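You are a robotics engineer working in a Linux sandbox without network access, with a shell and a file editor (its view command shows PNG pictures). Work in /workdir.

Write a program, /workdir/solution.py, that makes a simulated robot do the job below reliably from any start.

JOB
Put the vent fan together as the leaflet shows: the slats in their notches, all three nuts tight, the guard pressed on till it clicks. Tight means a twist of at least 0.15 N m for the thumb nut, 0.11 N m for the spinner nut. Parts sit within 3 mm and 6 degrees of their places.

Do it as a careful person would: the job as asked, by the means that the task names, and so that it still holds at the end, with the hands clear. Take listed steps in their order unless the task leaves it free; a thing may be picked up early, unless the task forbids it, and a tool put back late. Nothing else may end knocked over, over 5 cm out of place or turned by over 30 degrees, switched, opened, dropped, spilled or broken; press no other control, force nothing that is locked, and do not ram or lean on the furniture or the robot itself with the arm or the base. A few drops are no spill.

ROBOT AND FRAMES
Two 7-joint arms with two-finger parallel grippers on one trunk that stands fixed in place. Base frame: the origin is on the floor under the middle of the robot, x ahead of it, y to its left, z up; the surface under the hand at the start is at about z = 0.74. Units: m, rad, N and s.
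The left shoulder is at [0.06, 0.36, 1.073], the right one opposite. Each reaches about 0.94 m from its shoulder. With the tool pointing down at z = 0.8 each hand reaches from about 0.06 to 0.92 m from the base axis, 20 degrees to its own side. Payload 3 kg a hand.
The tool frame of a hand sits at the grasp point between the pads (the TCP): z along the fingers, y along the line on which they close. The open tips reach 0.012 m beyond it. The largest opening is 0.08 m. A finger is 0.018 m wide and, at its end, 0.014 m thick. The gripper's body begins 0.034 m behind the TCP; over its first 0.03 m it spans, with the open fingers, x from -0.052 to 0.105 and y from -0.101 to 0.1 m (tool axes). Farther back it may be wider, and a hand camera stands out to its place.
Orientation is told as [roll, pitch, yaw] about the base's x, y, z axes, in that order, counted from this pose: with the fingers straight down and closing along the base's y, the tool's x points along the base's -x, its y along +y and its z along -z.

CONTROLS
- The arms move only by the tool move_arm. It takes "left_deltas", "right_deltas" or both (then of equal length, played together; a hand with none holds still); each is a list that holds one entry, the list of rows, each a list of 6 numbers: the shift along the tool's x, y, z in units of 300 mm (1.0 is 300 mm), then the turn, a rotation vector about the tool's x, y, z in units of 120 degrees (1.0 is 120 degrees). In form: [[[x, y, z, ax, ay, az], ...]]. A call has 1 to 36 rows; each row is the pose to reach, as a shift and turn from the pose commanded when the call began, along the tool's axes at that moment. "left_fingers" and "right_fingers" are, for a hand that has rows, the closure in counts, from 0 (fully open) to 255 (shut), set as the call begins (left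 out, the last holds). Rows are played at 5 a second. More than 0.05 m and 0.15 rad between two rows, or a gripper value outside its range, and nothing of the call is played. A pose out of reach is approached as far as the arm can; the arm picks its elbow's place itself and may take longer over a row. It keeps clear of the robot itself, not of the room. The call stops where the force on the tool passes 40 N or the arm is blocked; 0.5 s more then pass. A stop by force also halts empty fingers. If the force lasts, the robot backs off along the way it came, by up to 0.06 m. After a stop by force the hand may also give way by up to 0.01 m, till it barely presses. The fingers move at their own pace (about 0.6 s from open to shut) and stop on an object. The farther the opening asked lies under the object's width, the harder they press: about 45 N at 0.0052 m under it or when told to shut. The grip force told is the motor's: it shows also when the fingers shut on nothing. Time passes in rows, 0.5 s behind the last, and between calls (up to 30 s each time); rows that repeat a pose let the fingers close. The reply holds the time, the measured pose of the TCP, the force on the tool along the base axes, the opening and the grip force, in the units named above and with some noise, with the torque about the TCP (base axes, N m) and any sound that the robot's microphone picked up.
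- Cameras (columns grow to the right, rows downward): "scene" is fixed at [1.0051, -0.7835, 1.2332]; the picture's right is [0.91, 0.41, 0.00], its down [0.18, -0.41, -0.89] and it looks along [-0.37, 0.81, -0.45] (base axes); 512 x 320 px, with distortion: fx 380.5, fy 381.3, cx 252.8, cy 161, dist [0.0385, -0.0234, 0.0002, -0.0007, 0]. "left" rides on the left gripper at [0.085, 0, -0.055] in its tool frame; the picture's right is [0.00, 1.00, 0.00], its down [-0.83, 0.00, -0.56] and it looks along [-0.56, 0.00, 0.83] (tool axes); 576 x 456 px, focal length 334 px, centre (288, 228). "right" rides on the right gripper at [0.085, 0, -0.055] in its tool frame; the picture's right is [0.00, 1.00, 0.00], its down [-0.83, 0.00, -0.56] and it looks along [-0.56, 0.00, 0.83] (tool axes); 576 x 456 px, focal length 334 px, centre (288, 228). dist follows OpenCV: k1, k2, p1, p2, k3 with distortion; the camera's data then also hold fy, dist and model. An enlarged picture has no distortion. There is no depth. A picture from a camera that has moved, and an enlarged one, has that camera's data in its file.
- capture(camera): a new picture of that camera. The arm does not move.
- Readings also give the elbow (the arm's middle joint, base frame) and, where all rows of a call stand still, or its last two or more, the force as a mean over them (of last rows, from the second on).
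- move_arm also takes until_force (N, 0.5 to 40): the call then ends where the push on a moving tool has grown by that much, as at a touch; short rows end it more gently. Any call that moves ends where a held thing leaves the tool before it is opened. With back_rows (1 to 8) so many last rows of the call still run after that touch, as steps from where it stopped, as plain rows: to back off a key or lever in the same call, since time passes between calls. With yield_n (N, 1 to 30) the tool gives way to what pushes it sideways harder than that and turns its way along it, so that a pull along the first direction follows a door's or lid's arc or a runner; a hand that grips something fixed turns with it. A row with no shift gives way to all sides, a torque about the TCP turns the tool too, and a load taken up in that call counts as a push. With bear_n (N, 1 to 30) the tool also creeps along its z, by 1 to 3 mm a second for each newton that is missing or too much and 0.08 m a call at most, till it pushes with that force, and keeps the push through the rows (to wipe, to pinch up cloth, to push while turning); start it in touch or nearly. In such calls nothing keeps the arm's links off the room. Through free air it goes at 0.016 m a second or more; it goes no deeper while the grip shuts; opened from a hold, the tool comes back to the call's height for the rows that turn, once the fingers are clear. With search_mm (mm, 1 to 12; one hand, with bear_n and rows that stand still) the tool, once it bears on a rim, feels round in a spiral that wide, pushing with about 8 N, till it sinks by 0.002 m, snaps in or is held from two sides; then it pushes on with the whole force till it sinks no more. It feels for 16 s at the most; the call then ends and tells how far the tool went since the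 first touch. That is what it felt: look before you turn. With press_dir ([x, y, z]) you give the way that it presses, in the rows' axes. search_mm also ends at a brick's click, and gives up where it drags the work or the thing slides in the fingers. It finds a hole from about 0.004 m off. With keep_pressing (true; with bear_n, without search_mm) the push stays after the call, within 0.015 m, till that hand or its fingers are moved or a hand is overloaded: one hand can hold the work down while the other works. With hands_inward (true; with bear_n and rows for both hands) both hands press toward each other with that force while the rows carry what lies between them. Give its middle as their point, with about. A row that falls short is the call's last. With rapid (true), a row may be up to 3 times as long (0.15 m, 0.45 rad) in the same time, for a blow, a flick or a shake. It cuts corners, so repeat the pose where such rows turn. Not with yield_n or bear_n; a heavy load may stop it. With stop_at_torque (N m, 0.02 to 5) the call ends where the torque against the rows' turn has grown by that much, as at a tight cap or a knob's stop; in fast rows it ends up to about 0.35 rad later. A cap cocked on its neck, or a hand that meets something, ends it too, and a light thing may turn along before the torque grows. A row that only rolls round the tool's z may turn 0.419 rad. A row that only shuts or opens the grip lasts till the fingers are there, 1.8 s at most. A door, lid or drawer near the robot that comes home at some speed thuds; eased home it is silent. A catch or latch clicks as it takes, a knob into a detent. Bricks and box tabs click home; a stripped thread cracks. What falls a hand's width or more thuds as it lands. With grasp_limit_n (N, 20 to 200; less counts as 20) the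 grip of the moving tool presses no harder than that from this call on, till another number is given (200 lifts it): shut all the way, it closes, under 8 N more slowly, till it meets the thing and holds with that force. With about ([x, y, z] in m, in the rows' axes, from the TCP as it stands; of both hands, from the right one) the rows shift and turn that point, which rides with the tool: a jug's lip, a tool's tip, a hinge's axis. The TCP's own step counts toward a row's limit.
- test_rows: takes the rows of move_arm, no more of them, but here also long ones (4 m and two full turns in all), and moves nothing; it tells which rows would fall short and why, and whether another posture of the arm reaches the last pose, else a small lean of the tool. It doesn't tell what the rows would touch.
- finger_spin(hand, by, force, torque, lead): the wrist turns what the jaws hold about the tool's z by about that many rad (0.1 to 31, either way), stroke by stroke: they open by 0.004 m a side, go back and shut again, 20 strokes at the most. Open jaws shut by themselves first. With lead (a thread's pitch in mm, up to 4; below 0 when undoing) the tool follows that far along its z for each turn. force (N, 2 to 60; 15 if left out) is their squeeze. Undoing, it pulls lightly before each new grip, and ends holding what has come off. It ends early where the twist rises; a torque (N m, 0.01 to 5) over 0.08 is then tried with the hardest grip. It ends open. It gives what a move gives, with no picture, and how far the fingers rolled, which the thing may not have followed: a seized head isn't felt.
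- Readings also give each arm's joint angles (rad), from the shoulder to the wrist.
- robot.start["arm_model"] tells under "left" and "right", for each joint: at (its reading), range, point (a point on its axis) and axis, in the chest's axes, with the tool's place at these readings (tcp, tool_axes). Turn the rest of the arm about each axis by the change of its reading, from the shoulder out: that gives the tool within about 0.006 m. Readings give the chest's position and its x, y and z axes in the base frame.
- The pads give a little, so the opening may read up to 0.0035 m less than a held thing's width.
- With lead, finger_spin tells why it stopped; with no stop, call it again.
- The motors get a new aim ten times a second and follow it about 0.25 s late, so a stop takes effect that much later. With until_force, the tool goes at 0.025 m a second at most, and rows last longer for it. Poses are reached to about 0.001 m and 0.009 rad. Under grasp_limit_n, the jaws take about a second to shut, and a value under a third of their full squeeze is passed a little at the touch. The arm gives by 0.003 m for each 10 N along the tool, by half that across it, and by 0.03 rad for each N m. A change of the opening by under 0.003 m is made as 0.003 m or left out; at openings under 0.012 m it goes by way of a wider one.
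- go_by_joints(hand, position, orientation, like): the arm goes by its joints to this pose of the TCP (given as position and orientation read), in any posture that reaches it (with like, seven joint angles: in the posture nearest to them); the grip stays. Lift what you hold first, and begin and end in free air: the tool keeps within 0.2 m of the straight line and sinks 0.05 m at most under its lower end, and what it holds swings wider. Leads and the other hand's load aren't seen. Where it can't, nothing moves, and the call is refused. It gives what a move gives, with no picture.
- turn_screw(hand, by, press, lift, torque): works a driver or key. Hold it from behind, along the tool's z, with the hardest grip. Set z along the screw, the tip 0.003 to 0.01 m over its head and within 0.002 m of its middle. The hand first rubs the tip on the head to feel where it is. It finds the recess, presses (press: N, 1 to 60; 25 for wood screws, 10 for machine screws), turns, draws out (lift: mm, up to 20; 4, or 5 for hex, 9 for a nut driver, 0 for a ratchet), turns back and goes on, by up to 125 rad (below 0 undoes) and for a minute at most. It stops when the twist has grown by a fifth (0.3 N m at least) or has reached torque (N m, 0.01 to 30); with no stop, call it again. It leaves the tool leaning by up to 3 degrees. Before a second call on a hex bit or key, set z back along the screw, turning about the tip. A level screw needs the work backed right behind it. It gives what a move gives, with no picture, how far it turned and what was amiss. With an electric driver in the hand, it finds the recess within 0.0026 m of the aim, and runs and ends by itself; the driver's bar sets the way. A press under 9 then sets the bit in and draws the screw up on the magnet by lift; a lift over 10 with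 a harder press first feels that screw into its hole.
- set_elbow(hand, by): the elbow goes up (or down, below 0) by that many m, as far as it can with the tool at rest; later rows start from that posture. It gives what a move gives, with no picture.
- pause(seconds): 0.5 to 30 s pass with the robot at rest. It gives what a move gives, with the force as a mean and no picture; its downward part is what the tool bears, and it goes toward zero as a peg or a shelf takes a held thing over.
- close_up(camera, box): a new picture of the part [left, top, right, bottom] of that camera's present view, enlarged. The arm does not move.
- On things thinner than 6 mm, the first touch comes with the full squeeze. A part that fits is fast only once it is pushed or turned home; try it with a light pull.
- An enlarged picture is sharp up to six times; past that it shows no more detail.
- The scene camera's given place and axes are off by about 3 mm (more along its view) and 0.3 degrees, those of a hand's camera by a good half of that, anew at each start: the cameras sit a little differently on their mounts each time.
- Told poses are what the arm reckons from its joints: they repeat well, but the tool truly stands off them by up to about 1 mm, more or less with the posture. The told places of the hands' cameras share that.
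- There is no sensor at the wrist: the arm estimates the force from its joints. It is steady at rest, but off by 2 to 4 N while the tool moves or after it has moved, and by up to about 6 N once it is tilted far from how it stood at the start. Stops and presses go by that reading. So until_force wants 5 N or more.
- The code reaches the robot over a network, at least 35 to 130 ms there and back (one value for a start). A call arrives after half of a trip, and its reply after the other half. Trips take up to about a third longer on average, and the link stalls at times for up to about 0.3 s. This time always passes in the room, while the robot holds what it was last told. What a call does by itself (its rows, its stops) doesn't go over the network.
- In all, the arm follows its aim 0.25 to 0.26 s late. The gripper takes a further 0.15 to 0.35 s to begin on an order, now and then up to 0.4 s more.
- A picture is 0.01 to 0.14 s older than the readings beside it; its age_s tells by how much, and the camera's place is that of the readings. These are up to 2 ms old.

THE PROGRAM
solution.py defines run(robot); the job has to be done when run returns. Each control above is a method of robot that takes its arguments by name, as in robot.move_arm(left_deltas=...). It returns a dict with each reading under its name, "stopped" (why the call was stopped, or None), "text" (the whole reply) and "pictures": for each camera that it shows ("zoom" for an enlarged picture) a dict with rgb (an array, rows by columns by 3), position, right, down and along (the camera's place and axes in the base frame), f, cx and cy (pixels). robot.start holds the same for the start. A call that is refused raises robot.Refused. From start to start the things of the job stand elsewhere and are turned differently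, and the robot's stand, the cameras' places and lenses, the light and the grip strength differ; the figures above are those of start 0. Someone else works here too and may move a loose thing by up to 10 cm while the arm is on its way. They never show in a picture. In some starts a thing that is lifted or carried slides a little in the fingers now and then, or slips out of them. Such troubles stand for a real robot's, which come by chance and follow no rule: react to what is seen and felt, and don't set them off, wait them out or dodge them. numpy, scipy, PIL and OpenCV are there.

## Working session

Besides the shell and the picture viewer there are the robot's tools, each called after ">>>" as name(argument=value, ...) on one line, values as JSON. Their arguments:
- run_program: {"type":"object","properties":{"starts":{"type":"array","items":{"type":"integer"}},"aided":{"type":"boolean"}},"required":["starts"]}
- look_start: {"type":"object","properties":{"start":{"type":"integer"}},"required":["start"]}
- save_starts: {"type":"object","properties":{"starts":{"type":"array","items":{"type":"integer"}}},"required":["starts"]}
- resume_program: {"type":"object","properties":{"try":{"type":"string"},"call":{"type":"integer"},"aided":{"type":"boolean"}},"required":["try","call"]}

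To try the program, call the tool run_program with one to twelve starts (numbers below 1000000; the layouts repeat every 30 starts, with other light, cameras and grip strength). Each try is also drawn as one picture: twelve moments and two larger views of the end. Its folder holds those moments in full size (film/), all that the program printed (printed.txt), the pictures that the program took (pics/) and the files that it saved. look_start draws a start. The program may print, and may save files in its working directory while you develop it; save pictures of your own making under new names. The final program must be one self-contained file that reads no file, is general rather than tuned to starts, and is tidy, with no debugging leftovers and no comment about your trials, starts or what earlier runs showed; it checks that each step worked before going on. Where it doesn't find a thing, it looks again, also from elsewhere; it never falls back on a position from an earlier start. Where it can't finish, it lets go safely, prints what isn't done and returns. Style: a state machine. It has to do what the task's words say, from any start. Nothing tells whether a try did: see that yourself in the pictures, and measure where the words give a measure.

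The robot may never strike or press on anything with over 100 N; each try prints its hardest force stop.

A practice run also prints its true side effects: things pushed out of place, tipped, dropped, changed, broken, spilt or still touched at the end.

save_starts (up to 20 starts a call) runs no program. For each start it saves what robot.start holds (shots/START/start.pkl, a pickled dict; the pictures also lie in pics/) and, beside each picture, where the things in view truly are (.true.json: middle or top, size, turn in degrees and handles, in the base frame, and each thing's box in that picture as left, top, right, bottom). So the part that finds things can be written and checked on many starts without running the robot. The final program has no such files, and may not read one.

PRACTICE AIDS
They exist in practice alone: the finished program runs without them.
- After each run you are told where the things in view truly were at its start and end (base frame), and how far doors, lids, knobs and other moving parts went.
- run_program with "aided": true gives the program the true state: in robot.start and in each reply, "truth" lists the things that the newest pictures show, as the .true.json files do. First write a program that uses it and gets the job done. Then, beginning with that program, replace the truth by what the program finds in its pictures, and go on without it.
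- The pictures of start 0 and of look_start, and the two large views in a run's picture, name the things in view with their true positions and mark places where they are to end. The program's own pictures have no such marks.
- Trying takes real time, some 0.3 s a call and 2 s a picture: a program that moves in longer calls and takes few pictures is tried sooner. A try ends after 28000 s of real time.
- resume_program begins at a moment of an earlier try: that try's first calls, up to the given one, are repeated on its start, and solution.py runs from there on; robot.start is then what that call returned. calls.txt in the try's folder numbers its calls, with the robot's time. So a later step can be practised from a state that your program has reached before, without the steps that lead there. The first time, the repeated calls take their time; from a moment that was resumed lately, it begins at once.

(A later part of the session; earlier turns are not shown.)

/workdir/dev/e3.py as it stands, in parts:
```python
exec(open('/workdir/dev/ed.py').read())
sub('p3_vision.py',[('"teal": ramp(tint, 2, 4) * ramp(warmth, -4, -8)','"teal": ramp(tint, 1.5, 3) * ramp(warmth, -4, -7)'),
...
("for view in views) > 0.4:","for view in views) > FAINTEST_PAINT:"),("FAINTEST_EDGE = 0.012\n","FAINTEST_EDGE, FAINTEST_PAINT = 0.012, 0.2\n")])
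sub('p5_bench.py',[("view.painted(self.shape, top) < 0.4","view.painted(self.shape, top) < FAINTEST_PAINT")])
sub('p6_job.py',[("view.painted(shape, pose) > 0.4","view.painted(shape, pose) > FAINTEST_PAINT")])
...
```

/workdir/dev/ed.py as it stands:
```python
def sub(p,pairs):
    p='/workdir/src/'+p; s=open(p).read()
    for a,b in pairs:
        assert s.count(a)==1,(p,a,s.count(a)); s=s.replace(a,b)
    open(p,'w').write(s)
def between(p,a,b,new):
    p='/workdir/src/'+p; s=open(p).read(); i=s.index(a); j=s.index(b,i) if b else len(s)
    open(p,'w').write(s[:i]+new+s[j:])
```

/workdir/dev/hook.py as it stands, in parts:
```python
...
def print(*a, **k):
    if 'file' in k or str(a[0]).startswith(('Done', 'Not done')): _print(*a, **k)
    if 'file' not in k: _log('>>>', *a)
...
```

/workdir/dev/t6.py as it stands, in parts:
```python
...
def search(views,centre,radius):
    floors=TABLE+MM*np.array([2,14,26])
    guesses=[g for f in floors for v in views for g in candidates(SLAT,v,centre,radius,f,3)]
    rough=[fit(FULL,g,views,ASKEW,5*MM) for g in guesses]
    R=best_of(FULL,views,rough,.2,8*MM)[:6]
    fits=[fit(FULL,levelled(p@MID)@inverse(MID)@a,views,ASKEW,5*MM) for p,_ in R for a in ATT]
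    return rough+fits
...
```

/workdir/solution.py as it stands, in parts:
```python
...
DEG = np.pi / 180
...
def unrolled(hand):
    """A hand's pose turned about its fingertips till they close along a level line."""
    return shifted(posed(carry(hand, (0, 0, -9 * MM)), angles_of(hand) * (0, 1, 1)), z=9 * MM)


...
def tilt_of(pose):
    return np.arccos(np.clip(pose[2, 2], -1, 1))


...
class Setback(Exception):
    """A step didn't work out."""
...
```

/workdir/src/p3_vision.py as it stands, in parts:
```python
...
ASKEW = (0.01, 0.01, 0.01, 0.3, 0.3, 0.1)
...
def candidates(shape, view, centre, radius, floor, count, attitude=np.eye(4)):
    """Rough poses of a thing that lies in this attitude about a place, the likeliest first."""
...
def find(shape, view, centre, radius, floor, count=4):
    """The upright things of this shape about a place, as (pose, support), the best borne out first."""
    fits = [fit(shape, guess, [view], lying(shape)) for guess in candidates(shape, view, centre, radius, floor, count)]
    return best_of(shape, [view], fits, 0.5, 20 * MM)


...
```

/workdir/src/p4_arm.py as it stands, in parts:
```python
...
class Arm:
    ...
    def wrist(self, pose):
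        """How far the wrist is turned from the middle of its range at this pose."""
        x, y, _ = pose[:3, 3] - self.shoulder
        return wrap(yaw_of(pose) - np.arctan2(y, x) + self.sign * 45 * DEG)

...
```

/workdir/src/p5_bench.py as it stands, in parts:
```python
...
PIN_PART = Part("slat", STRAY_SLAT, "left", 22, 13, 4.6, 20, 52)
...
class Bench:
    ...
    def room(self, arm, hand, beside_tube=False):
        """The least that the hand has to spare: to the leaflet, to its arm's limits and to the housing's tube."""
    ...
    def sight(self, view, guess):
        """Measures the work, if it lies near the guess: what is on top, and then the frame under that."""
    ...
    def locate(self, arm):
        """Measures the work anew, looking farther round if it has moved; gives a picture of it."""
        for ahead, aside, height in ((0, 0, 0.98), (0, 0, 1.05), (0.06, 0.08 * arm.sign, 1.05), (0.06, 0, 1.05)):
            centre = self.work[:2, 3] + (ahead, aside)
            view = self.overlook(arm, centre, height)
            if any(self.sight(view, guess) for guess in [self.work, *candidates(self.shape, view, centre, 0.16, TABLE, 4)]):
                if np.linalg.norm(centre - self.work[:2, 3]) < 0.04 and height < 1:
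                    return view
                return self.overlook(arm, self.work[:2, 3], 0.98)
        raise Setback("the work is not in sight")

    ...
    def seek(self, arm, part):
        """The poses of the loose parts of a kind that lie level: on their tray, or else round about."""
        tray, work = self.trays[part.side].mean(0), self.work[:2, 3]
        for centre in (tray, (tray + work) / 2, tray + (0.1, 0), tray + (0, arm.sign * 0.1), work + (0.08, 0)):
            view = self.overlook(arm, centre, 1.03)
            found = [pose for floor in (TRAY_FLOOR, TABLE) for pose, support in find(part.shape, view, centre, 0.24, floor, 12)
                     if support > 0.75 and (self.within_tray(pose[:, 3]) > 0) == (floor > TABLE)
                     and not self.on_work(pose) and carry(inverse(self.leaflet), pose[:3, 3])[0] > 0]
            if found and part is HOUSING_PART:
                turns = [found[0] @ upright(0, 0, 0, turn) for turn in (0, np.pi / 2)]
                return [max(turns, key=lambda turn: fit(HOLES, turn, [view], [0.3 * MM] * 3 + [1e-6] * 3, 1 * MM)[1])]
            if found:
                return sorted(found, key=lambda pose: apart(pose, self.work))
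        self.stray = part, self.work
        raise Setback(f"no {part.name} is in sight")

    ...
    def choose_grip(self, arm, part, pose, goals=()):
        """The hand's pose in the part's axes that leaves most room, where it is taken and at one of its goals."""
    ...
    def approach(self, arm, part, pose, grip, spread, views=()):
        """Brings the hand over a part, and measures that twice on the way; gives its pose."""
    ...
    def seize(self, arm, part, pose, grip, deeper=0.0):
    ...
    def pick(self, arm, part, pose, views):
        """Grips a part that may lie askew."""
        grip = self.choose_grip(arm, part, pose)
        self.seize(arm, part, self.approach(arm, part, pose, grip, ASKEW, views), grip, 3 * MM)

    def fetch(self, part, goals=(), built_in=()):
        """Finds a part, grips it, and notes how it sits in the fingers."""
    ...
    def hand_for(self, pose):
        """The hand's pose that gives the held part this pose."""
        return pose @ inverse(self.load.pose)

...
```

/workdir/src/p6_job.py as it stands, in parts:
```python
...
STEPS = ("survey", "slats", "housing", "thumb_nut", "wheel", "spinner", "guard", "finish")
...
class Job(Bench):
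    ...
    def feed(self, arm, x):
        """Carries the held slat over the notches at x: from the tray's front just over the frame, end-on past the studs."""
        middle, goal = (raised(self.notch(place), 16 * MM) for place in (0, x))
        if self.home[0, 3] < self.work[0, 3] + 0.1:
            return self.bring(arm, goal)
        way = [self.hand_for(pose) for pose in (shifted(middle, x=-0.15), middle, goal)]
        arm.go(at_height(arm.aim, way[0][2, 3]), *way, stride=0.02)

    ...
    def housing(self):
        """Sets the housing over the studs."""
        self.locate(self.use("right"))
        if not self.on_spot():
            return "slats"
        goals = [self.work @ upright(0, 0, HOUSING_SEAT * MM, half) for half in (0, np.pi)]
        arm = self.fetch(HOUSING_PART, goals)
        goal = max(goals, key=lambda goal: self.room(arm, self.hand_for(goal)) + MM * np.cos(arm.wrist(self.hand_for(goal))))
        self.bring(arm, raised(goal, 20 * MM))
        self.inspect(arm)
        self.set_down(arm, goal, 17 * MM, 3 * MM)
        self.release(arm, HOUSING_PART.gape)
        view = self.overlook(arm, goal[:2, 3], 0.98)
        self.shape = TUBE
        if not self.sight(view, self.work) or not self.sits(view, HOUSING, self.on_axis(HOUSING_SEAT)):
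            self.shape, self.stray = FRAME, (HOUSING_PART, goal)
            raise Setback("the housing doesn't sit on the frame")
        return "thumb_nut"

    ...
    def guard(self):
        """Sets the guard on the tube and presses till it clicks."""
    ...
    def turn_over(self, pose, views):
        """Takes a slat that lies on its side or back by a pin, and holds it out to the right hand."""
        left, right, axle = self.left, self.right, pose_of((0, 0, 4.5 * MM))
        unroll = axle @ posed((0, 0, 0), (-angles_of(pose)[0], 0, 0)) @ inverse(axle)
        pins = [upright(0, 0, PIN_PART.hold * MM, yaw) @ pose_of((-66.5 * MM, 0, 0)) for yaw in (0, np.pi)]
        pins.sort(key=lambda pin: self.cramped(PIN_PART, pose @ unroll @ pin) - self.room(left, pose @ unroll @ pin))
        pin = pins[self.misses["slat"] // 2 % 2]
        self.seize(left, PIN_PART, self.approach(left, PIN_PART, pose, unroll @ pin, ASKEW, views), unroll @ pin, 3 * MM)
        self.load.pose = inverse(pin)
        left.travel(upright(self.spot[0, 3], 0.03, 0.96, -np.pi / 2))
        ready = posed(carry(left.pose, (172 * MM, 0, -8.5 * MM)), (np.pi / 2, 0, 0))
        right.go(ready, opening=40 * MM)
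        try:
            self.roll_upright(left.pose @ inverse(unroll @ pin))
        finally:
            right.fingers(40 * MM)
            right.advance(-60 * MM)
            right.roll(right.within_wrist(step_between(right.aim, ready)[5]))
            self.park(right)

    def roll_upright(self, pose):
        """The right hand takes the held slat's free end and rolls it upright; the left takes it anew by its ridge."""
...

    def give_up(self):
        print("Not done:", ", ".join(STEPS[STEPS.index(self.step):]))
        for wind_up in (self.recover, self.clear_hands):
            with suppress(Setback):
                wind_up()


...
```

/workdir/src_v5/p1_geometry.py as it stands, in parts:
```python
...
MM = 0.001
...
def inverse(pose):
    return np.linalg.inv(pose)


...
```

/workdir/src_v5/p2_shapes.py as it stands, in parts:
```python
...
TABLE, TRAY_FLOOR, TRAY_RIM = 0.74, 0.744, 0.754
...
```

>>> run_program(starts=[126,127,128,129], aided=true)

```text
start 126: the program ran to its end; ended at 1402 s after 936 calls; force stops 0; side effects: none; picture: runs/044_start126/film.png
truly, at the start (base frame, m): louvre frame middle [0.602, -0.059, 0.755], turned 95.0 degrees; louvre slat middle [0.658, 0.102, 0.749], turned 180.0 degrees; louvre slat middle [0.658, 0.157, 0.749], turned 180.0 degrees; louvre slat middle [0.658, 0.212, 0.749], turned 180.0 degrees; louvre slat middle [0.658, 0.267, 0.749], turned 180.0 degrees; motor housing middle [0.536, -0.352, 0.78], turned 89.0 degrees; fan wheel middle [0.51, 0.253, 0.755], turned 90.0 degrees; thumb nut middle [0.667, -0.43, 0.752], turned 89.0 degrees; thumb nut middle [0.669, -0.36, 0.752], turned 89.0 degrees; spinner nut middle [0.671, -0.285, 0.753], turned 89.0 degrees; finger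 guard middle [0.51, 0.125, 0.765], turned 90.0 degrees; fan leaflet middle [0.316, -0.191, 0.873], turned 88.0 degrees; fan housing tray middle [0.584, -0.353, 0.747], turned 89.0 degrees; slat tray middle [0.59, 0.185, 0.747], turned 90.0 degrees
truly, at the end (base frame, m): louvre frame middle [0.556, -0.09, 0.755], turned -144.0 degrees; louvre slat middle [0.532, -0.056, 0.751], turned -144.0 degrees; louvre slat middle [0.549, -0.079, 0.751], turned -144.0 degrees; louvre slat middle [0.582, -0.124, 0.751], turned -144.0 degrees; motor housing middle [0.557, -0.09, 0.792], turned -144.0 degrees; fan wheel middle [0.557, -0.09, 0.807], turned 92.0 degrees; thumb nut middle [0.542, -0.182, 0.768], turned 84.0 degrees; thumb nut middle [0.571, 0.002, 0.768], turned -139.0 degrees; spinner nut middle [0.557, -0.09, 0.827], turned 166.0 degrees; finger guard middle [0.557, -0.09, 0.835], turned 87.0 degrees; fan housing tray middle [0.584, -0.353, 0.747], turned 89.0 degrees; fan leaflet middle [0.316, -0.191, 0.873], turned 88.0 degrees; slat tray middle [0.59, 0.185, 0.747], turned 90.0 degrees
Done.

start 127: the program ran to its end; ended at 832 s after 546 calls; force stops 0; side effects: none; picture: runs/044_start127/film.png
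truly, at the start (base frame, m): louvre frame middle [0.596, -0.011, 0.755], turned 93.0 degrees; louvre slat middle [0.674, 0.172, 0.749], turned -174.0 degrees; louvre slat middle [0.668, 0.226, 0.749], turned -174.0 degrees; louvre slat middle [0.661, 0.281, 0.749], turned -174.0 degrees; louvre slat middle [0.655, 0.336, 0.749], turned -174.0 degrees; motor housing middle [0.536, -0.306, 0.78], turned 87.0 degrees; fan wheel middle [0.51, 0.305, 0.755], turned 96.0 degrees; thumb nut middle [0.665, -0.388, 0.752], turned 87.0 degrees; thumb nut middle [0.668, -0.318, 0.752], turned 87.0 degrees; spinner nut middle [0.672, -0.243, 0.753], turned 87.0 degrees; finger guard middle [0.524, 0.178, 0.765], turned 96.0 degrees; slat tray middle [0.597, 0.246, 0.747], turned 96.0 degrees; fan housing tray middle [0.584, -0.309, 0.747], turned 87.0 degrees
truly, at the end (base frame, m): louvre frame middle [0.537, -0.037, 0.755], turned -136.0 degrees; louvre slat middle [0.508, -0.007, 0.751], turned -135.0 degrees; louvre slat middle [0.528, -0.027, 0.751], turned -136.0 degrees; louvre slat middle [0.548, -0.047, 0.751], turned -136.0 degrees; louvre slat middle [0.567, -0.067, 0.751], turned -136.0 degrees; motor housing middle [0.538, -0.037, 0.792], turned -136.0 degrees; thumb nut middle [0.638, -0.351, 0.752], turned -55.0 degrees; spinner nut middle [0.672, -0.244, 0.753], turned 87.0 degrees; finger guard middle [0.524, 0.178, 0.765], turned 96.0 degrees; fan housing tray middle [0.584, -0.31, 0.747], turned 87.0 degrees; slat tray middle [0.597, 0.246, 0.747], turned 96.0 degrees; fan leaflet middle [0.309, -0.045, 0.873], turned 90.0 degrees
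Not done: thumb_nut, wheel, spinner, guard, finish

start 128: the program ran to its end; ended at 851 s after 535 calls; force stops 0; side effects: none; picture: runs/044_start128/film.png
truly, at the start (base frame, m): louvre frame middle [0.643, -0.039, 0.755], turned -9.0 degrees; louvre slat middle [0.762, 0.164, 0.749], turned 178.0 degrees; louvre slat middle [0.764, 0.219, 0.749], turned 178.0 degrees; louvre slat middle [0.766, 0.274, 0.749], turned 178.0 degrees; louvre slat middle [0.768, 0.329, 0.749], turned 178.0 degrees; motor housing middle [0.642, -0.295, 0.78], turned 90.0 degrees; fan wheel middle [0.62, 0.321, 0.755], turned 88.0 degrees; thumb nut middle [0.775, -0.37, 0.752], turned 90.0 degrees; thumb nut middle [0.775, -0.3, 0.752], turned 90.0 degrees; spinner nut middle [0.775, -0.225, 0.753], turned 90.0 degrees; finger guard middle [0.615, 0.193, 0.765], turned 88.0 degrees; fan leaflet middle [0.418, -0.046, 0.873], turned 89.0 degrees; fan housing tray middle [0.69, -0.295, 0.747], turned 90.0 degrees; slat tray middle [0.697, 0.249, 0.747], turned 88.0 degrees
truly, at the end (base frame, m): louvre frame middle [0.653, -0.028, 0.755], turned -135.0 degrees; louvre slat middle [0.625, 0.001, 0.751], turned -135.0 degrees; louvre slat middle [0.644, -0.019, 0.751], turned -136.0 degrees; louvre slat middle [0.683, -0.058, 0.751], turned -135.0 degrees; louvre slat middle [0.664, -0.039, 0.751], turned -136.0 degrees; motor housing middle [0.654, -0.028, 0.792], turned -135.0 degrees; fan wheel middle [0.62, 0.321, 0.755], turned 88.0 degrees; thumb nut middle [0.578, -0.181, 0.755], turned 90.0 degrees; spinner nut middle [0.773, -0.223, 0.753], turned 90.0 degrees; finger guard middle [0.615, 0.193, 0.765], turned 88.0 degrees;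 fan housing tray middle [0.688, -0.293, 0.747], turned 90.0 degrees; fan leaflet middle [0.412, -0.053, 0.873], turned 90.0 degrees; slat tray middle [0.697, 0.249, 0.747], turned 88.0 degrees
Not done: thumb_nut, wheel, spinner, guard, finish

start 129: the program ran to its end; ended at 1284 s after 891 calls; force stops 0; side effects: none; picture: runs/044_start129/film.png
truly, at the start (base frame, m): louvre frame middle [0.593, -0.04, 0.755], turned 68.0 degrees; louvre slat middle [0.72, 0.157, 0.749], turned -176.0 degrees; louvre slat middle [0.717, 0.212, 0.749], turned -176.0 degrees; louvre slat middle [0.713, 0.267, 0.749], turned -176.0 degrees; louvre slat middle [0.709, 0.322, 0.749], turned -176.0 degrees; motor housing middle [0.585, -0.301, 0.78], turned 90.0 degrees; fan wheel middle [0.563, 0.298, 0.755], turned 94.0 degrees; thumb nut middle [0.717, -0.377, 0.752], turned 90.0 degrees; thumb nut middle [0.718, -0.307, 0.752], turned 90.0 degrees; spinner nut middle [0.718, -0.232, 0.753], turned 90.0 degrees; finger guard middle [0.571, 0.171, 0.765], turned 94.0 degrees; fan leaflet middle [0.366, -0.061, 0.873], turned 89.0 degrees; fan housing tray middle [0.633, -0.301, 0.747], turned 90.0 degrees; slat tray middle [0.647, 0.236, 0.747], turned 94.0 degrees
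truly, at the end (base frame, m): louvre frame middle [0.599, -0.043, 0.755], turned -136.0 degrees; louvre slat middle [0.589, -0.033, 0.751], turned -137.0 degrees; louvre slat middle [0.628, -0.073, 0.751], turned -137.0 degrees; louvre slat middle [0.609, -0.053, 0.751], turned -137.0 degrees; louvre slat middle [0.57, -0.013, 0.751], turned -137.0 degrees; motor housing middle [0.599, -0.042, 0.792], turned -136.0 degrees; fan wheel middle [0.599, -0.043, 0.807], turned 98.0 degrees; thumb nut middle [0.597, -0.136, 0.768], turned 98.0 degrees; thumb nut middle [0.601, 0.051, 0.768], turned -84.0 degrees; spinner nut middle [0.69, -0.262, 0.753], turned 130.0 degrees; finger guard middle [0.571, 0.171, 0.765], turned 94.0 degrees; fan housing tray middle [0.633, -0.301, 0.747], turned 90.0 degrees; slat tray middle [0.647, 0.236, 0.747], turned 94.0 degrees; fan leaflet middle [0.366, -0.061, 0.873], turned 89.0 degrees
Not done: spinner, guard, finish
```

```bash
cd /workdir && python dev/dig.py 044; for s in 127 128 129; do echo $s; grep -E "TRUTH (thumb|spinner)" runs/044_start$s/log.txt | tail -400 | awk '{k=$2; l[k]=$0} END{for(k in l) print l[k]}'; grep -E "askew" runs/044_start$s/log.txt | cut -c1-170 | head -8; done
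```

```text
044_start126 slats: slat has slid in fingers | 
  #170 DROP thumb nut 10/14 [.576, -.214, .748] 54.0 0 [.74, .757] | thumb_nut: thumb nut doesn't go into its place | 
  #683 DROP fan wheel 17/25 [.521, .038, .771] 5.0 11 [.75, .792] | 
  #745 DROP spinner nut 3/19 [.663, -.273, .753] 93.0 0 [.744, .762] | 
  #887 DROP guard 2/18 [.508, .119, .765] 87.0 0 [.744, .786] | Done.
044_start127 
  #148 DROP thumb nut 12/15 [.587, -.171, .748] 12.0 180 [.74, .757] | R: met thumb nut x3 | thumb_nut: no thumb nut is in sight | thumb_nut: thumb nut has moved x2 | thumb_nut: no thumb nut is in sight | thumb_nut: thumb nut has moved | Not done: thumb_nut, wheel, spinner, guard, finish
044_start128 slats: slat has moved | 
  #156 DROP thumb nut 7/14 [.719, -.219, .788] 77.0 0 [.78, .797] | R: right arm was stopped: arm was blocked (forearm on something  x2 | thumb_nut: no thumb nut is in sight x2 | R: met thumb nut | R: thumb nut has moved | R: right arm was stopped: arm was blocked | R: thumb nut has moved | Not done: thumb_nut, wheel, spinner, guard, finish
044_start129 slats: slat has moved | 
  #155 DROP thumb nut 2/14 [.706, -.29, .752] 87.0 0 [.744, .761] | 
  #624 DROP fan wheel 21/25 [.593, -.007, .831] 87.0 0 [.82, .843] | 
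  #686 DROP spinner nut 4/18 [.685, -.209, .753] -103.0 180 [.744, .762] | spinner: no spinner nut is in sight | spinner: spinner nut has moved x3 | spinner: no spinner nut is in sight x2 | spinner: spinner nut has moved x2 | Not done: spinner, guard, finish
127
      TRUTH spinner nut [0.673, -0.244, 0.753] 87.0 0 [0.744, 0.762]
      TRUTH thumb nut [0.638, -0.351, 0.752] -55.0 180 [0.744, 0.761]
   askew NUT v=[51, 52] [586.8 -170.1 736.1 -0.4 -0.5 8.1 q=0.79]
   askew NUT v=[56, 57] [586.7 -170.2 735.8 -1.1 1.2 8.2 q=0.80]
   askew NUT v=[61, 62] [587.3 -169.8 735.2 0.1 0.0 0.0 q=0.80]
   askew NUT v=[66, 67] [587.0 -170.4 735.2 -1.8 0.7 -8.0 q=0.79]
   askew NUT v=[87, 88] [536.5 56.3 761.1 -1.2 2.6 7.7 q=0.94]
   askew NUT v=[89, 90]
   askew NUT v=[91, 92] [567.3 -316.4 739.5 -0.4 1.0 8.6 q=0.84]
   askew NUT v=[102, 103] [647.5 -362.9 739.9 -0.6 -0.0 -8.0 q=0.81] [647.7 -363.2 755.8 5.1 -24.5 -8.5 q=0.72]
128
      TRUTH spinner nut [0.773, -0.223, 0.753] 90.0 0 [0.744, 0.762]
      TRUTH thumb nut [0.578, -0.181, 0.755] 90.0 49 [0.738, 0.771]
   askew NUT v=[55, 56]
   askew NUT v=[57, 58]
   askew NUT v=[59, 60] [774.4 -370.5 745.0 0.2 0.8 0.0 q=0.95] [583.1 -177.2 749.2 49.2 -22.6 -4.0 q=0.86]
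   askew NUT v=[62, 63]
   askew NUT v=[64, 65]
   askew NUT v=[66, 67] [775.5 -370.9 743.8 0.5 0.4 -0.6 q=0.97] [583.1 -177.4 749.7 51.4 -17.2 -8.9 q=0.87]
   askew NUT v=[69, 70]
   askew NUT v=[71, 72]
129
      TRUTH spinner nut [0.69, -0.262, 0.753] 130.0 180 [0.744, 0.762]
      TRUTH thumb nut [0.597, -0.136, 0.768] 98.0 0 [0.76, 0.777]
   askew NUT v=[54, 55] [705.3 -289.8 746.3 0.3 0.9 8.0 q=0.97] [716.9 -376.7 746.8 0.3 0.3 8.0 q=0.97]
   askew WHEEL v=[82, 83] [594.6 -7.4 820.3 -0.5 -0.8 0.0 q=0.96]
   askew SPINNER v=[99, 100] [686.0 -208.6 748.9 0.7 -0.6 -0.0 q=0.73]
   askew SPINNER v=[110, 111]
   askew SPINNER v=[112, 113]
   askew SPINNER v=[114, 115] [617.0 -316.0 748.9 0.7 -0.5 -0.0 q=0.73]
   askew SPINNER v=[125, 126] [698.9 -255.1 748.5 0.7 -0.6 8.0 q=0.72]
   askew SPINNER v=[140, 141]
```

```bash
cd /workdir && cat > dev/slips.py <<'EOF'
import re,glob,collections
rows=[]; reach=collections.Counter()
for f in sorted(glob.glob('/workdir/runs/0[1-4]*_start*/log.txt')):
    tag=f.split('/')[-2]
    if int(tag[:3])<19 or int(tag[:3]) in (22,23,24,25,27,32,33,34,35,37,38,40,41): continue
    L=open(f).read().split('\n'); state=''; ev=[]; t=0; grips=0; inj=False; seen=set()
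    for l in L:
        if l.startswith('== ') and l[3:] in ('slats','slat','lay_slat','housing','thumb_nut','wheel','spinner','guard','set_nut','place_frame','place_case'): state=l[3:]; seen.add(state)
        m=re.search(r' t=([\d.]+)',l)
        if m: t=float(m[1])
        if l.startswith('DROPPED'): inj=True
        if l.startswith('>>>') and ('slid in' in l or 'held thing left' in l):
            ev.append(f"{state}@{t:.0f}{'D' if 'held thing' in l else 's'}{'*' if inj else ''}")
    for s in seen: reach[s]+=1
    if ev: print(tag,*ev[:6], '(full)' if 'guard' in seen else '')
print(reach)
EOF
python dev/slips.py
```

```text
020_start0 slats@53s slats@85s slats@117s slats@151s slats@182s 
020_start1 slats@52s slats@86s slats@119s slats@153s slats@186s 
020_start13 slats@52s slats@86s slats@119s slats@152s slats@187s 
020_start2 slats@52s 
020_start3 slats@49s slats@84s slats@117s slats@152s slats@188s 
020_start4 slats@55s slats@121s slats@155s slats@216s slats@249s 
021_start0 wheel@962s wheel@992s (full)
021_start3 slats@83D (full)
026_start2 slats@162D 
028_start2 housing@196D (full)
028_start7 housing@200D (full)
028_start8 slats@118D (full)
029_start10 slats@52s 
030_start31 slats@92s slats@168s (full)
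030_start33 housing@198D (full)
030_start35 slats@53D 
031_start60 slats@1356D* 
036_start15 housing@236s (full)
036_start18 housing@207s (full)
039_start94 housing@212s (full)
042_start17 slats@167s (full)
043_start123 housing@297s* 
044_start126 slats@96s (full)
Counter({'slats': 78, 'housing': 62, 'thumb_nut': 54, 'wheel': 47, 'spinner': 40, 'guard': 39})
```

```bash
cd /workdir && python - <<'EOF'
exec(open('dev/ed.py').read())
sub('p5_bench.py', [("""        grip = self.choose_grip(arm, part, pose)
        self.seize(""", """        grip = self.choose_grip(arm, part, pose)
        if tilt_of(unrolled(pose @ grip)) > 30 * DEG:
            raise Setback(f"the {part.name} lies too steeply to be gripped")
        self.seize(""")])
EOF
./build.sh final; awk 'length>120{print FILENAME": "FNR": "length}' src/*.py; python -m pyflakes solution.py 2>&1 | head; python - <<'EOF'
import ast,re
s=open('/workdir/solution.py').read(); t=ast.parse(s)
names=[n.name for n in ast.walk(t) if isinstance(n,(ast.FunctionDef,ast.ClassDef))]+[x.id for n in t.body if isinstance(n,ast.Assign) for x in ast.walk(n.targets[0]) if isinstance(x,ast.Name)]
print([n for n in names if len(re.findall(r'\b'+n+r'\b',s))<2])
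print([ (n.name,n.end_lineno-n.lineno) for n in ast.walk(t) if isinstance(n,ast.FunctionDef) and n.end_lineno-n.lineno>28])
EOF
head -c 600 solution.py
```

```text
1564 solution.py
src/p5_bench.py: 108: 124
src/p5_bench.py: 131: 127
src/p6_job.py: 117: 124
src/p6_job.py: 154: 125
src/p6_job.py: 375: 121
python3.13: No module named pyflakes
['run']
[('candidates', 33), ('edges', 32), ('survey', 29), ('slide', 29), ('thumb_nut', 31)]
from collections import Counter
from contextlib import suppress
from dataclasses import dataclass

import cv2
import numpy as np
from scipy.spatial.transform import Rotation

MM = 0.001
DEG = np.pi / 180


# ---------------------------------------------------------------- geometry

def unit(vector):
    return vector / np.linalg.norm(vector)


def pose_of(place=(0, 0, 0), axes=np.eye(3)):
    pose = np.eye(4)
    pose[:3, :3], pose[:3, 3] = axes, place
    return pose


def spin(vector):
    return Rotation.from_rotvec(vector).as_matrix()


def upright(x, y, z, yaw=0.0):
    return pose_of((x,
```

```bash
cd /workdir && python - <<'EOF'
exec(open('dev/ed.py').read())
s=open('src/p1_geometry.py').read()
open('src/p1_geometry.py','w').write('''"""Puts the vent fan together: slats, housing, two thumb nuts, wheel, spinner nut and guard.

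Things are found by fitting models of their edges to the hand cameras' pictures. Job holds the states, and run
steps through them. A step that fails one of its checks raises Setback; the part is then laid back or fetched
from where it fell, and the step is tried again.
"""
'''+s)
sub('p5_bench.py', [("""            if any(self.sight(view, guess) for guess in [self.work, *candidates(self.shape, view, centre, 0.16, TABLE, 4)]):
""", """            guesses = [self.work, *candidates(self.shape, view, centre, 0.16, TABLE, 4)]
            if any(self.sight(view, guess) for guess in guesses):
"""),
("""            found = [pose for floor in (TRAY_FLOOR, TABLE) for pose, support in find(part.shape, view, centre, 0.24, floor, 12)
""", """            found = [pose for floor in (TRAY_FLOOR, TABLE)
                     for pose, support in find(part.shape, view, centre, 0.24, floor, 12)
""")])
sub('p6_job.py', [('''        """Carries the held slat over the notches at x: from the tray's front just over the frame, end-on past the studs."""
''', '''        """Carries the held slat over the notches at x; from the tray's front it goes low, end-on past the studs."""
'''),
("""        goal = max(goals, key=lambda goal: self.room(arm, self.hand_for(goal)) + MM * np.cos(arm.wrist(self.hand_for(goal))))
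""", """        hands = [self.hand_for(goal) for goal in goals]
        goal = goals[np.argmax([self.room(arm, hand) + MM * np.cos(arm.wrist(hand)) for hand in hands])]
"""),
("""        self.seize(left, PIN_PART, self.approach(left, PIN_PART, pose, unroll @ pin, ASKEW, views), unroll @ pin, 3 * MM)
""", """        grip = unroll @ pin
        self.seize(left, PIN_PART, self.approach(left, PIN_PART, pose, grip, ASKEW, views), grip, 3 * MM)
"""),
("self.roll_upright(left.pose @ inverse(unroll @ pin))","self.roll_upright(left.pose @ inverse(grip))"),
("""    def give_up(self):
        print("Not done:", ", ".join(STEPS[STEPS.index(self.step):]))
""","""    def give_up(self):
        \"\"\"Says what is left to do, lays a held part back and lifts the hands.\"\"\"
        print("Not done:", ", ".join(STEPS[STEPS.index(self.step):]))
""")])
EOF
awk 'length>120{print FILENAME": "FNR": "length}' src/*.py; ./build.sh dev; rm -rf src_v6; cp -r src src_v6
```

```text
1642 solution.py
```

>>> run_program(starts=[130,131,132,133,134,135,136,138,139,141])

```text
start 130: the program ran to its end; ended at 1082 s after 732 calls; force stops 0; side effects: none; picture: runs/045_start130/film.png
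truly, at the start (base frame, m): louvre frame middle [0.76, 0.07, 0.755], turned 90.0 degrees; louvre slat middle [0.809, 0.238, 0.749], turned 175.0 degrees; louvre slat middle [0.814, 0.293, 0.749], turned 175.0 degrees; louvre slat middle [0.818, 0.348, 0.749], turned 175.0 degrees; louvre slat middle [0.823, 0.402, 0.749], turned 175.0 degrees; motor housing middle [0.684, -0.212, 0.78], turned 87.0 degrees; fan wheel middle [0.674, 0.4, 0.755], turned 85.0 degrees; thumb nut middle [0.813, -0.294, 0.752], turned 87.0 degrees; thumb nut middle [0.817, -0.224, 0.752], turned 87.0 degrees; spinner nut middle [0.821, -0.149, 0.753], turned 87.0 degrees; finger guard middle [0.663, 0.273, 0.765], turned 85.0 degrees; fan leaflet middle [0.463, 0.061, 0.873], turned 92.0 degrees; fan housing tray middle [0.732, -0.214, 0.747], turned 87.0 degrees; slat tray middle [0.748, 0.326, 0.747], turned 85.0 degrees
truly, at the end (base frame, m): louvre frame middle [0.699, 0.056, 0.755], turned -140.0 degrees; louvre slat middle [0.673, 0.087, 0.751], turned -140.0 degrees; louvre slat middle [0.691, 0.066, 0.751], turned -140.0 degrees; louvre slat middle [0.709, 0.045, 0.751], turned -140.0 degrees; louvre slat middle [0.727, 0.023, 0.751], turned -140.0 degrees; motor housing middle [0.699, 0.057, 0.792], turned 40.0 degrees; fan wheel middle [0.699, 0.057, 0.807], turned 82.0 degrees; thumb nut middle [0.692, -0.037, 0.768], turned 82.0 degrees; thumb nut middle [0.707, 0.149, 0.768], turned -95.0 degrees; spinner nut middle [0.699, 0.057, 0.827], turned 163.0 degrees; finger guard middle [0.699, 0.057, 0.835], turned 85.0 degrees; slat tray middle [0.748, 0.326, 0.747], turned 85.0 degrees; fan housing tray middle [0.732, -0.214, 0.747], turned 87.0 degrees; fan leaflet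 middle [0.463, 0.061, 0.873], turned 92.0 degrees
Done.

start 131: the program ran to its end; ended at 1021 s after 716 calls; force stops 0; side effects: none; picture: runs/045_start131/film.png
truly, at the start (base frame, m): louvre frame middle [0.691, 0.044, 0.755], turned 95.0 degrees; louvre slat middle [0.764, 0.204, 0.749], turned -178.0 degrees; louvre slat middle [0.763, 0.259, 0.749], turned -178.0 degrees; louvre slat middle [0.761, 0.314, 0.749], turned -178.0 degrees; louvre slat middle [0.759, 0.369, 0.749], turned -178.0 degrees; motor housing middle [0.642, -0.256, 0.78], turned 90.0 degrees; fan wheel middle [0.612, 0.35, 0.755], turned 92.0 degrees; thumb nut middle [0.775, -0.331, 0.752], turned 90.0 degrees; thumb nut middle [0.775, -0.261, 0.752], turned 90.0 degrees; spinner nut middle [0.775, -0.186, 0.753], turned 90.0 degrees; finger guard middle [0.616, 0.222, 0.765], turned 92.0 degrees; slat tray middle [0.694, 0.284, 0.747], turned 92.0 degrees
truly, at the end (base frame, m): louvre frame middle [0.66, 0.008, 0.755], turned -158.0 degrees; louvre slat middle [0.644, 0.046, 0.751], turned -158.0 degrees; louvre slat middle [0.654, 0.02, 0.751], turned -158.0 degrees; louvre slat middle [0.664, -0.007, 0.751], turned -158.0 degrees; louvre slat middle [0.675, -0.032, 0.751], turned -158.0 degrees; motor housing middle [0.659, 0.008, 0.792], turned -158.0 degrees; fan wheel middle [0.659, 0.008, 0.807], turned 70.0 degrees; thumb nut middle [0.623, -0.078, 0.768], turned 76.0 degrees; thumb nut middle [0.696, 0.094, 0.768], turned -110.0 degrees; spinner nut middle [0.659, 0.008, 0.827], turned 159.0 degrees; finger guard middle [0.659, 0.008, 0.835], turned 92.0 degrees; slat tray middle [0.694, 0.284, 0.747], turned 92.0 degrees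; fan housing tray middle [0.69, -0.256, 0.747], turned 90.0 degrees
Done.

start 132: the program ran to its end; ended at 997 s after 704 calls; force stops 0; side effects: none; picture: runs/045_start132/film.png
truly, at the start (base frame, m): louvre frame middle [0.735, -0.021, 0.755], turned 96.0 degrees; louvre slat middle [0.827, 0.163, 0.749], turned 180.0 degrees; louvre slat middle [0.827, 0.218, 0.749], turned 180.0 degrees; louvre slat middle [0.827, 0.273, 0.749], turned 180.0 degrees; louvre slat middle [0.827, 0.328, 0.749], turned 180.0 degrees; motor housing middle [0.69, -0.297, 0.78], turned 90.0 degrees; fan wheel middle [0.679, 0.315, 0.755], turned 90.0 degrees; thumb nut middle [0.823, -0.372, 0.752], turned 90.0 degrees; thumb nut middle [0.823, -0.302, 0.752], turned 90.0 degrees; spinner nut middle [0.823, -0.227, 0.753], turned 90.0 degrees; finger guard middle [0.679, 0.187, 0.765], turned 90.0 degrees; fan leaflet middle [0.467, -0.058, 0.873], turned 91.0 degrees; fan housing tray middle [0.738, -0.297, 0.747], turned 90.0 degrees; slat tray middle [0.759, 0.246, 0.747], turned 90.0 degrees
truly, at the end (base frame, m): louvre frame middle [0.701, -0.027, 0.755], turned -146.0 degrees; louvre slat middle [0.677, 0.007, 0.751], turned -146.0 degrees; louvre slat middle [0.693, -0.016, 0.751], turned -146.0 degrees; louvre slat middle [0.708, -0.04, 0.751], turned -146.0 degrees; louvre slat middle [0.724, -0.063, 0.751], turned -146.0 degrees; motor housing middle [0.701, -0.028, 0.792], turned -147.0 degrees; fan wheel middle [0.701, -0.027, 0.807], turned 79.0 degrees; thumb nut middle [0.682, -0.119, 0.768], turned 86.0 degrees; thumb nut middle [0.719, 0.064, 0.768], turned -93.0 degrees; spinner nut middle [0.701, -0.028, 0.827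], turned 155.0 degrees; finger guard middle [0.701, -0.028, 0.835], turned 90.0 degrees; fan housing tray middle [0.738, -0.297, 0.747], turned 90.0 degrees; slat tray middle [0.759, 0.246, 0.747], turned 90.0 degrees; fan leaflet middle [0.467, -0.058, 0.873], turned 91.0 degrees
Done.

start 133: the program ran to its end; ended at 977 s after 696 calls; force stops 0; side effects: none; picture: runs/045_start133/film.png
truly, at the start (base frame, m): louvre frame middle [0.685, -0.075, 0.755], turned 84.0 degrees; louvre slat middle [0.832, 0.174, 0.749], turned -176.0 degrees; louvre slat middle [0.828, 0.229, 0.749], turned -176.0 degrees; louvre slat middle [0.824, 0.283, 0.749], turned -176.0 degrees; louvre slat middle [0.82, 0.338, 0.749], turned -176.0 degrees; motor housing middle [0.679, -0.319, 0.78], turned 91.0 degrees; fan wheel middle [0.674, 0.313, 0.755], turned 94.0 degrees; thumb nut middle [0.814, -0.391, 0.752], turned 91.0 degrees; thumb nut middle [0.812, -0.321, 0.752], turned 91.0 degrees; spinner nut middle [0.811, -0.246, 0.753], turned 91.0 degrees; finger guard middle [0.683, 0.185, 0.765], turned 94.0 degrees; fan leaflet middle [0.461, -0.022, 0.873], turned 90.0 degrees; fan housing tray middle [0.727, -0.317, 0.747], turned 91.0 degrees; slat tray middle [0.758, 0.251, 0.747], turned 94.0 degrees
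truly, at the end (base frame, m): louvre frame middle [0.702, -0.044, 0.755], turned -144.0 degrees; louvre slat middle [0.678, -0.011, 0.751], turned -144.0 degrees; louvre slat middle [0.694, -0.033, 0.751], turned -143.0 degrees; louvre slat middle [0.728, -0.078, 0.751], turned -144.0 degrees; motor housing middle [0.703, -0.043, 0.792], turned -144.0 degrees; fan wheel middle [0.703, -0.043, 0.807], turned 88.0 degrees; thumb nut middle [0.688, -0.136, 0.768], turned 95.0 degrees; thumb nut middle [0.716, 0.048, 0.768], turned -90.0 degrees; spinner nut middle [0.703, -0.043, 0.827], turned 162.0 degrees; finger guard middle [0.703, -0.043, 0.835], turned 94.0 degrees; fan housing tray middle [0.727, -0.317, 0.747], turned 91.0 degrees; slat tray middle [0.758, 0.251, 0.747], turned 94.0 degrees
Done.

start 134: the program ran to its end; ended at 1081 s after 758 calls; force stops 1, the hardest at 40 N; side effects: none; picture: runs/045_start134/film.png
truly, at the start (base frame, m): louvre frame middle [0.6, 0.089, 0.755], turned 90.0 degrees; louvre slat middle [0.659, 0.268, 0.749], turned 179.0 degrees; louvre slat middle [0.66, 0.323, 0.749], turned 179.0 degrees; louvre slat middle [0.661, 0.378, 0.749], turned 179.0 degrees; louvre slat middle [0.663, 0.433, 0.749], turned 179.0 degrees; motor housing middle [0.527, -0.202, 0.78], turned 89.0 degrees; fan wheel middle [0.514, 0.422, 0.755], turned 89.0 degrees; thumb nut middle [0.659, -0.279, 0.752], turned 89.0 degrees; thumb nut middle [0.66, -0.209, 0.752], turned 89.0 degrees; spinner nut middle [0.661, -0.134, 0.753], turned 89.0 degrees; finger guard middle [0.511, 0.294, 0.765], turned 89.0 degrees; slat tray middle [0.593, 0.352, 0.747], turned 89.0 degrees; fan leaflet middle [0.307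, -0.004, 0.873], turned 90.0 degrees; fan housing tray middle [0.575, -0.203, 0.747], turned 89.0 degrees
truly, at the end (base frame, m): louvre frame middle [0.543, 0.071, 0.755], turned -165.0 degrees; louvre slat middle [0.532, 0.111, 0.751], turned -165.0 degrees; louvre slat middle [0.539, 0.084, 0.751], turned -165.0 degrees; louvre slat middle [0.546, 0.057, 0.751], turned -165.0 degrees; louvre slat middle [0.553, 0.029, 0.751], turned -165.0 degrees; motor housing middle [0.544, 0.072, 0.792], turned -165.0 degrees; fan wheel middle [0.543, 0.072, 0.807], turned 60.0 degrees; thumb nut middle [0.496, -0.01, 0.768], turned 3.0 degrees; thumb nut middle [0.589, 0.151, 0.768], turned -130.0 degrees; spinner nut middle [0.544, 0.072, 0.827], turned 140.0 degrees; finger guard middle [0.544, 0.072, 0.835], turned 88.0 degrees; slat tray middle [0.593, 0.352, 0.747], turned 89.0 degrees; fan housing tray middle [0.575, -0.203, 0.747], turned 89.0 degrees
Done.

start 135: the program ran to its end; ended at 1069 s after 713 calls; force stops 0; side effects: none; picture: runs/045_start135/film.png
truly, at the start (base frame, m): louvre frame middle [0.567, 0.039, 0.755], turned 94.0 degrees; louvre slat middle [0.668, 0.208, 0.749], turned -178.0 degrees; louvre slat middle [0.667, 0.263, 0.749], turned -178.0 degrees; louvre slat middle [0.665, 0.318, 0.749], turned -178.0 degrees; louvre slat middle [0.664, 0.373, 0.749], turned -178.0 degrees; motor housing middle [0.537, -0.255, 0.78], turned 88.0 degrees; fan wheel middle [0.516, 0.354, 0.755], turned 92.0 degrees; thumb nut middle [0.667, -0.334, 0.752], turned 88.0 degrees; thumb nut middle [0.669, -0.264, 0.752], turned 88.0 degrees; spinner nut middle [0.672, -0.189, 0.753], turned 88.0 degrees;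 finger guard middle [0.52, 0.226, 0.765], turned 92.0 degrees; fan leaflet middle [0.315, 0.014, 0.873], turned 88.0 degrees; slat tray middle [0.598, 0.289, 0.747], turned 92.0 degrees; fan housing tray middle [0.585, -0.256, 0.747], turned 88.0 degrees
truly, at the end (base frame, m): louvre frame middle [0.545, 0.009, 0.755], turned -143.0 degrees; louvre slat middle [0.52, 0.042, 0.751], turned -144.0 degrees; louvre slat middle [0.537, 0.02, 0.751], turned -143.0 degrees; louvre slat middle [0.553, -0.003, 0.751], turned -144.0 degrees; louvre slat middle [0.57, -0.026, 0.751], turned -143.0 degrees; motor housing middle [0.545, 0.01, 0.792], turned -144.0 degrees; fan wheel middle [0.545, 0.01, 0.807], turned 86.0 degrees; thumb nut middle [0.531, -0.083, 0.768], turned 83.0 degrees; thumb nut middle [0.559, 0.101, 0.768], turned -97.0 degrees; spinner nut middle [0.545, 0.01, 0.827], turned 161.0 degrees; finger guard middle [0.545, 0.01, 0.835], turned 92.0 degrees; slat tray middle [0.598, 0.289, 0.747], turned 92.0 degrees; fan housing tray middle [0.585, -0.256, 0.747], turned 88.0 degrees
Done.

start 136: the program ran to its end; ended at 1000 s after 701 calls; force stops 0; side effects: none; picture: runs/045_start136/film.png
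truly, at the start (base frame, m): louvre frame middle [0.641, -0.066, 0.755], turned 95.0 degrees; louvre slat middle [0.718, 0.094, 0.749], turned 179.0 degrees; louvre slat middle [0.719, 0.149, 0.749], turned 179.0 degrees; louvre slat middle [0.721, 0.204, 0.749], turned 179.0 degrees; louvre slat middle [0.722, 0.259, 0.749], turned 179.0 degrees; motor housing middle [0.592, -0.345, 0.78], turned 90.0 degrees; fan wheel middle [0.574, 0.248, 0.755], turned 89.0 degrees; thumb nut middle [0.725, -0.42, 0.752], turned 90.0 degrees; thumb nut middle [0.725, -0.35, 0.752], turned 90.0 degrees; spinner nut middle [0.725, -0.275, 0.753], turned 90.0 degrees; finger guard middle [0.571, 0.12, 0.765], turned 89.0 degrees; fan leaflet middle [0.374, -0.092, 0.873], turned 91.0 degrees; slat tray middle [0.652, 0.178, 0.747], turned 89.0 degrees; fan housing tray middle [0.64, -0.345, 0.747], turned 90.0 degrees
truly, at the end (base frame, m): louvre frame middle [0.607, -0.083, 0.755], turned -150.0 degrees; louvre slat middle [0.586, -0.047, 0.751], turned -150.0 degrees; louvre slat middle [0.6, -0.071, 0.751], turned -150.0 degrees; louvre slat middle [0.614, -0.095, 0.751], turned -150.0 degrees; louvre slat middle [0.628, -0.12, 0.751], turned -150.0 degrees; motor housing middle [0.607, -0.081, 0.792], turned -150.0 degrees; fan wheel middle [0.607, -0.081, 0.807], turned 71.0 degrees; thumb nut middle [0.583, -0.173, 0.768], turned 75.0 degrees; thumb nut middle [0.631, 0.008, 0.768], turned -102.0 degrees; spinner nut middle [0.607, -0.081, 0.827], turned 156.0 degrees; finger guard middle [0.607, -0.081, 0.835], turned 89.0 degrees; fan housing tray middle [0.64, -0.345, 0.747], turned 90.0 degrees; slat tray middle [0.652, 0.178, 0.747], turned 89.0 degrees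; fan leaflet middle [0.374, -0.092, 0.873], turned 91.0 degrees
Done.

start 138: the program ran to its end; ended at 1030 s after 714 calls; force stops 0; side effects: none; picture: runs/045_start138/film.png
truly, at the start (base frame, m): louvre frame middle [0.687, -0.021, 0.755], turned 95.0 degrees; louvre slat middle [0.765, 0.142, 0.749], turned 176.0 degrees; louvre slat middle [0.768, 0.197, 0.749], turned 176.0 degrees; louvre slat middle [0.772, 0.252, 0.749], turned 176.0 degrees; louvre slat middle [0.776, 0.306, 0.749], turned 176.0 degrees; motor housing middle [0.638, -0.311, 0.78], turned 91.0 degrees; fan wheel middle [0.627, 0.302, 0.755], turned 86.0 degrees; thumb nut middle [0.773, -0.384, 0.752], turned 91.0 degrees; thumb nut middle [0.771, -0.314, 0.752], turned 91.0 degrees; spinner nut middle [0.77, -0.239, 0.753], turned 91.0 degrees; finger guard middle [0.619, 0.175, 0.765], turned 86.0 degrees; fan leaflet middle [0.425, -0.061, 0.873], turned 91.0 degrees; fan housing tray middle [0.686, -0.31, 0.747], turned 91.0 degrees; slat tray middle [0.703, 0.229, 0.747], turned 86.0 degrees
truly, at the end (base frame, m): louvre frame middle [0.659, -0.045, 0.755], turned -144.0 degrees; louvre slat middle [0.634, -0.012, 0.751], turned -144.0 degrees; louvre slat middle [0.651, -0.035, 0.751], turned -144.0 degrees; louvre slat middle [0.668, -0.057, 0.751], turned -144.0 degrees; louvre slat middle [0.684, -0.08, 0.751], turned -144.0 degrees; motor housing middle [0.66, -0.045, 0.792], turned -144.0 degrees; fan wheel middle [0.66, -0.045, 0.807], turned 79.0 degrees; thumb nut middle [0.645, -0.138, 0.768], turned 82.0 degrees; thumb nut middle [0.673, 0.047, 0.768], turned -97.0 degrees; spinner nut middle [0.66, -0.045, 0.827],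 turned 164.0 degrees; finger guard middle [0.66, -0.045, 0.835], turned 27.0 degrees; fan housing tray middle [0.686, -0.31, 0.747], turned 91.0 degrees; slat tray middle [0.703, 0.229, 0.747], turned 86.0 degrees; fan leaflet middle [0.425, -0.061, 0.873], turned 91.0 degrees
Done.

start 139: the program ran to its end; ended at 882 s after 583 calls; force stops 0; side effects: none; picture: runs/045_start139/film.png
truly, at the start (base frame, m): louvre frame middle [0.735, 0.1, 0.755], turned 85.0 degrees; louvre slat middle [0.815, 0.254, 0.749], turned 179.0 degrees; louvre slat middle [0.816, 0.309, 0.749], turned 179.0 degrees; louvre slat middle [0.816, 0.364, 0.749], turned 179.0 degrees; louvre slat middle [0.817, 0.419, 0.749], turned 179.0 degrees; motor housing middle [0.686, -0.202, 0.78], turned 92.0 degrees; fan wheel middle [0.669, 0.407, 0.755], turned 89.0 degrees; thumb nut middle [0.821, -0.272, 0.752], turned 92.0 degrees; thumb nut middle [0.819, -0.202, 0.752], turned 92.0 degrees; spinner nut middle [0.816, -0.127, 0.753], turned 92.0 degrees; finger guard middle [0.667, 0.279, 0.765], turned 89.0 degrees; fan leaflet middle [0.461, 0.085, 0.873], turned 91.0 degrees; slat tray middle [0.748, 0.338, 0.747], turned 89.0 degrees
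truly, at the end (base frame, m): louvre frame middle [0.695, 0.091, 0.755], turned -133.0 degrees; louvre slat middle [0.664, 0.119, 0.751], turned -134.0 degrees; louvre slat middle [0.685, 0.1, 0.751], turned -133.0 degrees; louvre slat middle [0.705, 0.081, 0.751], turned -133.0 degrees; louvre slat middle [0.725, 0.061, 0.751], turned -134.0 degrees; motor housing middle [0.694, 0.091, 0.792], turned -133.0 degrees; fan wheel middle [0.671, 0.406, 0.755], turned 90.0 degrees; thumb nut middle [0.697, -0.002, 0.774], turned 123.0 degrees; thumb nut middle [0.692, 0.184, 0.768], turned -74.0 degrees; spinner nut middle [0.816, -0.127, 0.753], turned 92.0 degrees; finger guard middle [0.67, 0.278, 0.765], turned 90.0 degrees; slat tray middle [0.75, 0.338, 0.747], turned 90.0 degrees; fan housing tray middle [0.734, -0.2, 0.747], turned 92.0 degrees; fan leaflet middle [0.461, 0.084, 0.873], turned 91.0 degrees
Not done: thumb_nut, wheel, spinner, guard, finish

start 141: the program ran to its end; ended at 1014 s after 697 calls; force stops 0; side effects: none; picture: runs/045_start141/film.png
truly, at the start (base frame, m): louvre frame middle [0.57, -0.063, 0.755], turned 99.0 degrees; louvre slat middle [0.672, 0.113, 0.749], turned -176.0 degrees; louvre slat middle [0.668, 0.168, 0.749], turned -176.0 degrees; louvre slat middle [0.664, 0.223, 0.749], turned -176.0 degrees; louvre slat middle [0.661, 0.277, 0.749], turned -176.0 degrees; motor housing middle [0.542, -0.345, 0.78], turned 90.0 degrees; fan wheel middle [0.514, 0.253, 0.755], turned 94.0 degrees; thumb nut middle [0.675, -0.42, 0.752], turned 90.0 degrees; thumb nut middle [0.675, -0.35, 0.752], turned 90.0 degrees; spinner nut middle [0.675, -0.275, 0.753], turned 90.0 degrees; finger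 guard middle [0.523, 0.125, 0.765], turned 94.0 degrees; slat tray middle [0.598, 0.191, 0.747], turned 94.0 degrees; fan housing tray middle [0.59, -0.345, 0.747], turned 90.0 degrees; fan leaflet middle [0.321, -0.039, 0.873], turned 89.0 degrees
truly, at the end (base frame, m): louvre frame middle [0.553, -0.089, 0.755], turned -150.0 degrees; louvre slat middle [0.532, -0.053, 0.751], turned -150.0 degrees; louvre slat middle [0.546, -0.078, 0.751], turned -150.0 degrees; louvre slat middle [0.56, -0.102, 0.751], turned -150.0 degrees; louvre slat middle [0.574, -0.127, 0.751], turned -150.0 degrees; motor housing middle [0.553, -0.089, 0.792], turned -150.0 degrees; fan wheel middle [0.553, -0.089, 0.807], turned 81.0 degrees; thumb nut middle [0.529, -0.179, 0.768], turned 79.0 degrees; thumb nut middle [0.577, 0.001, 0.768], turned -104.0 degrees; spinner nut middle [0.553, -0.089, 0.827], turned 156.0 degrees; finger guard middle [0.553, -0.089, 0.835], turned 94.0 degrees; fan housing tray middle [0.59, -0.345, 0.747], turned 90.0 degrees; slat tray middle [0.598, 0.191, 0.747], turned 94.0 degrees; fan leaflet middle [0.321, -0.039, 0.873], turned 89.0 degrees
Done.
```

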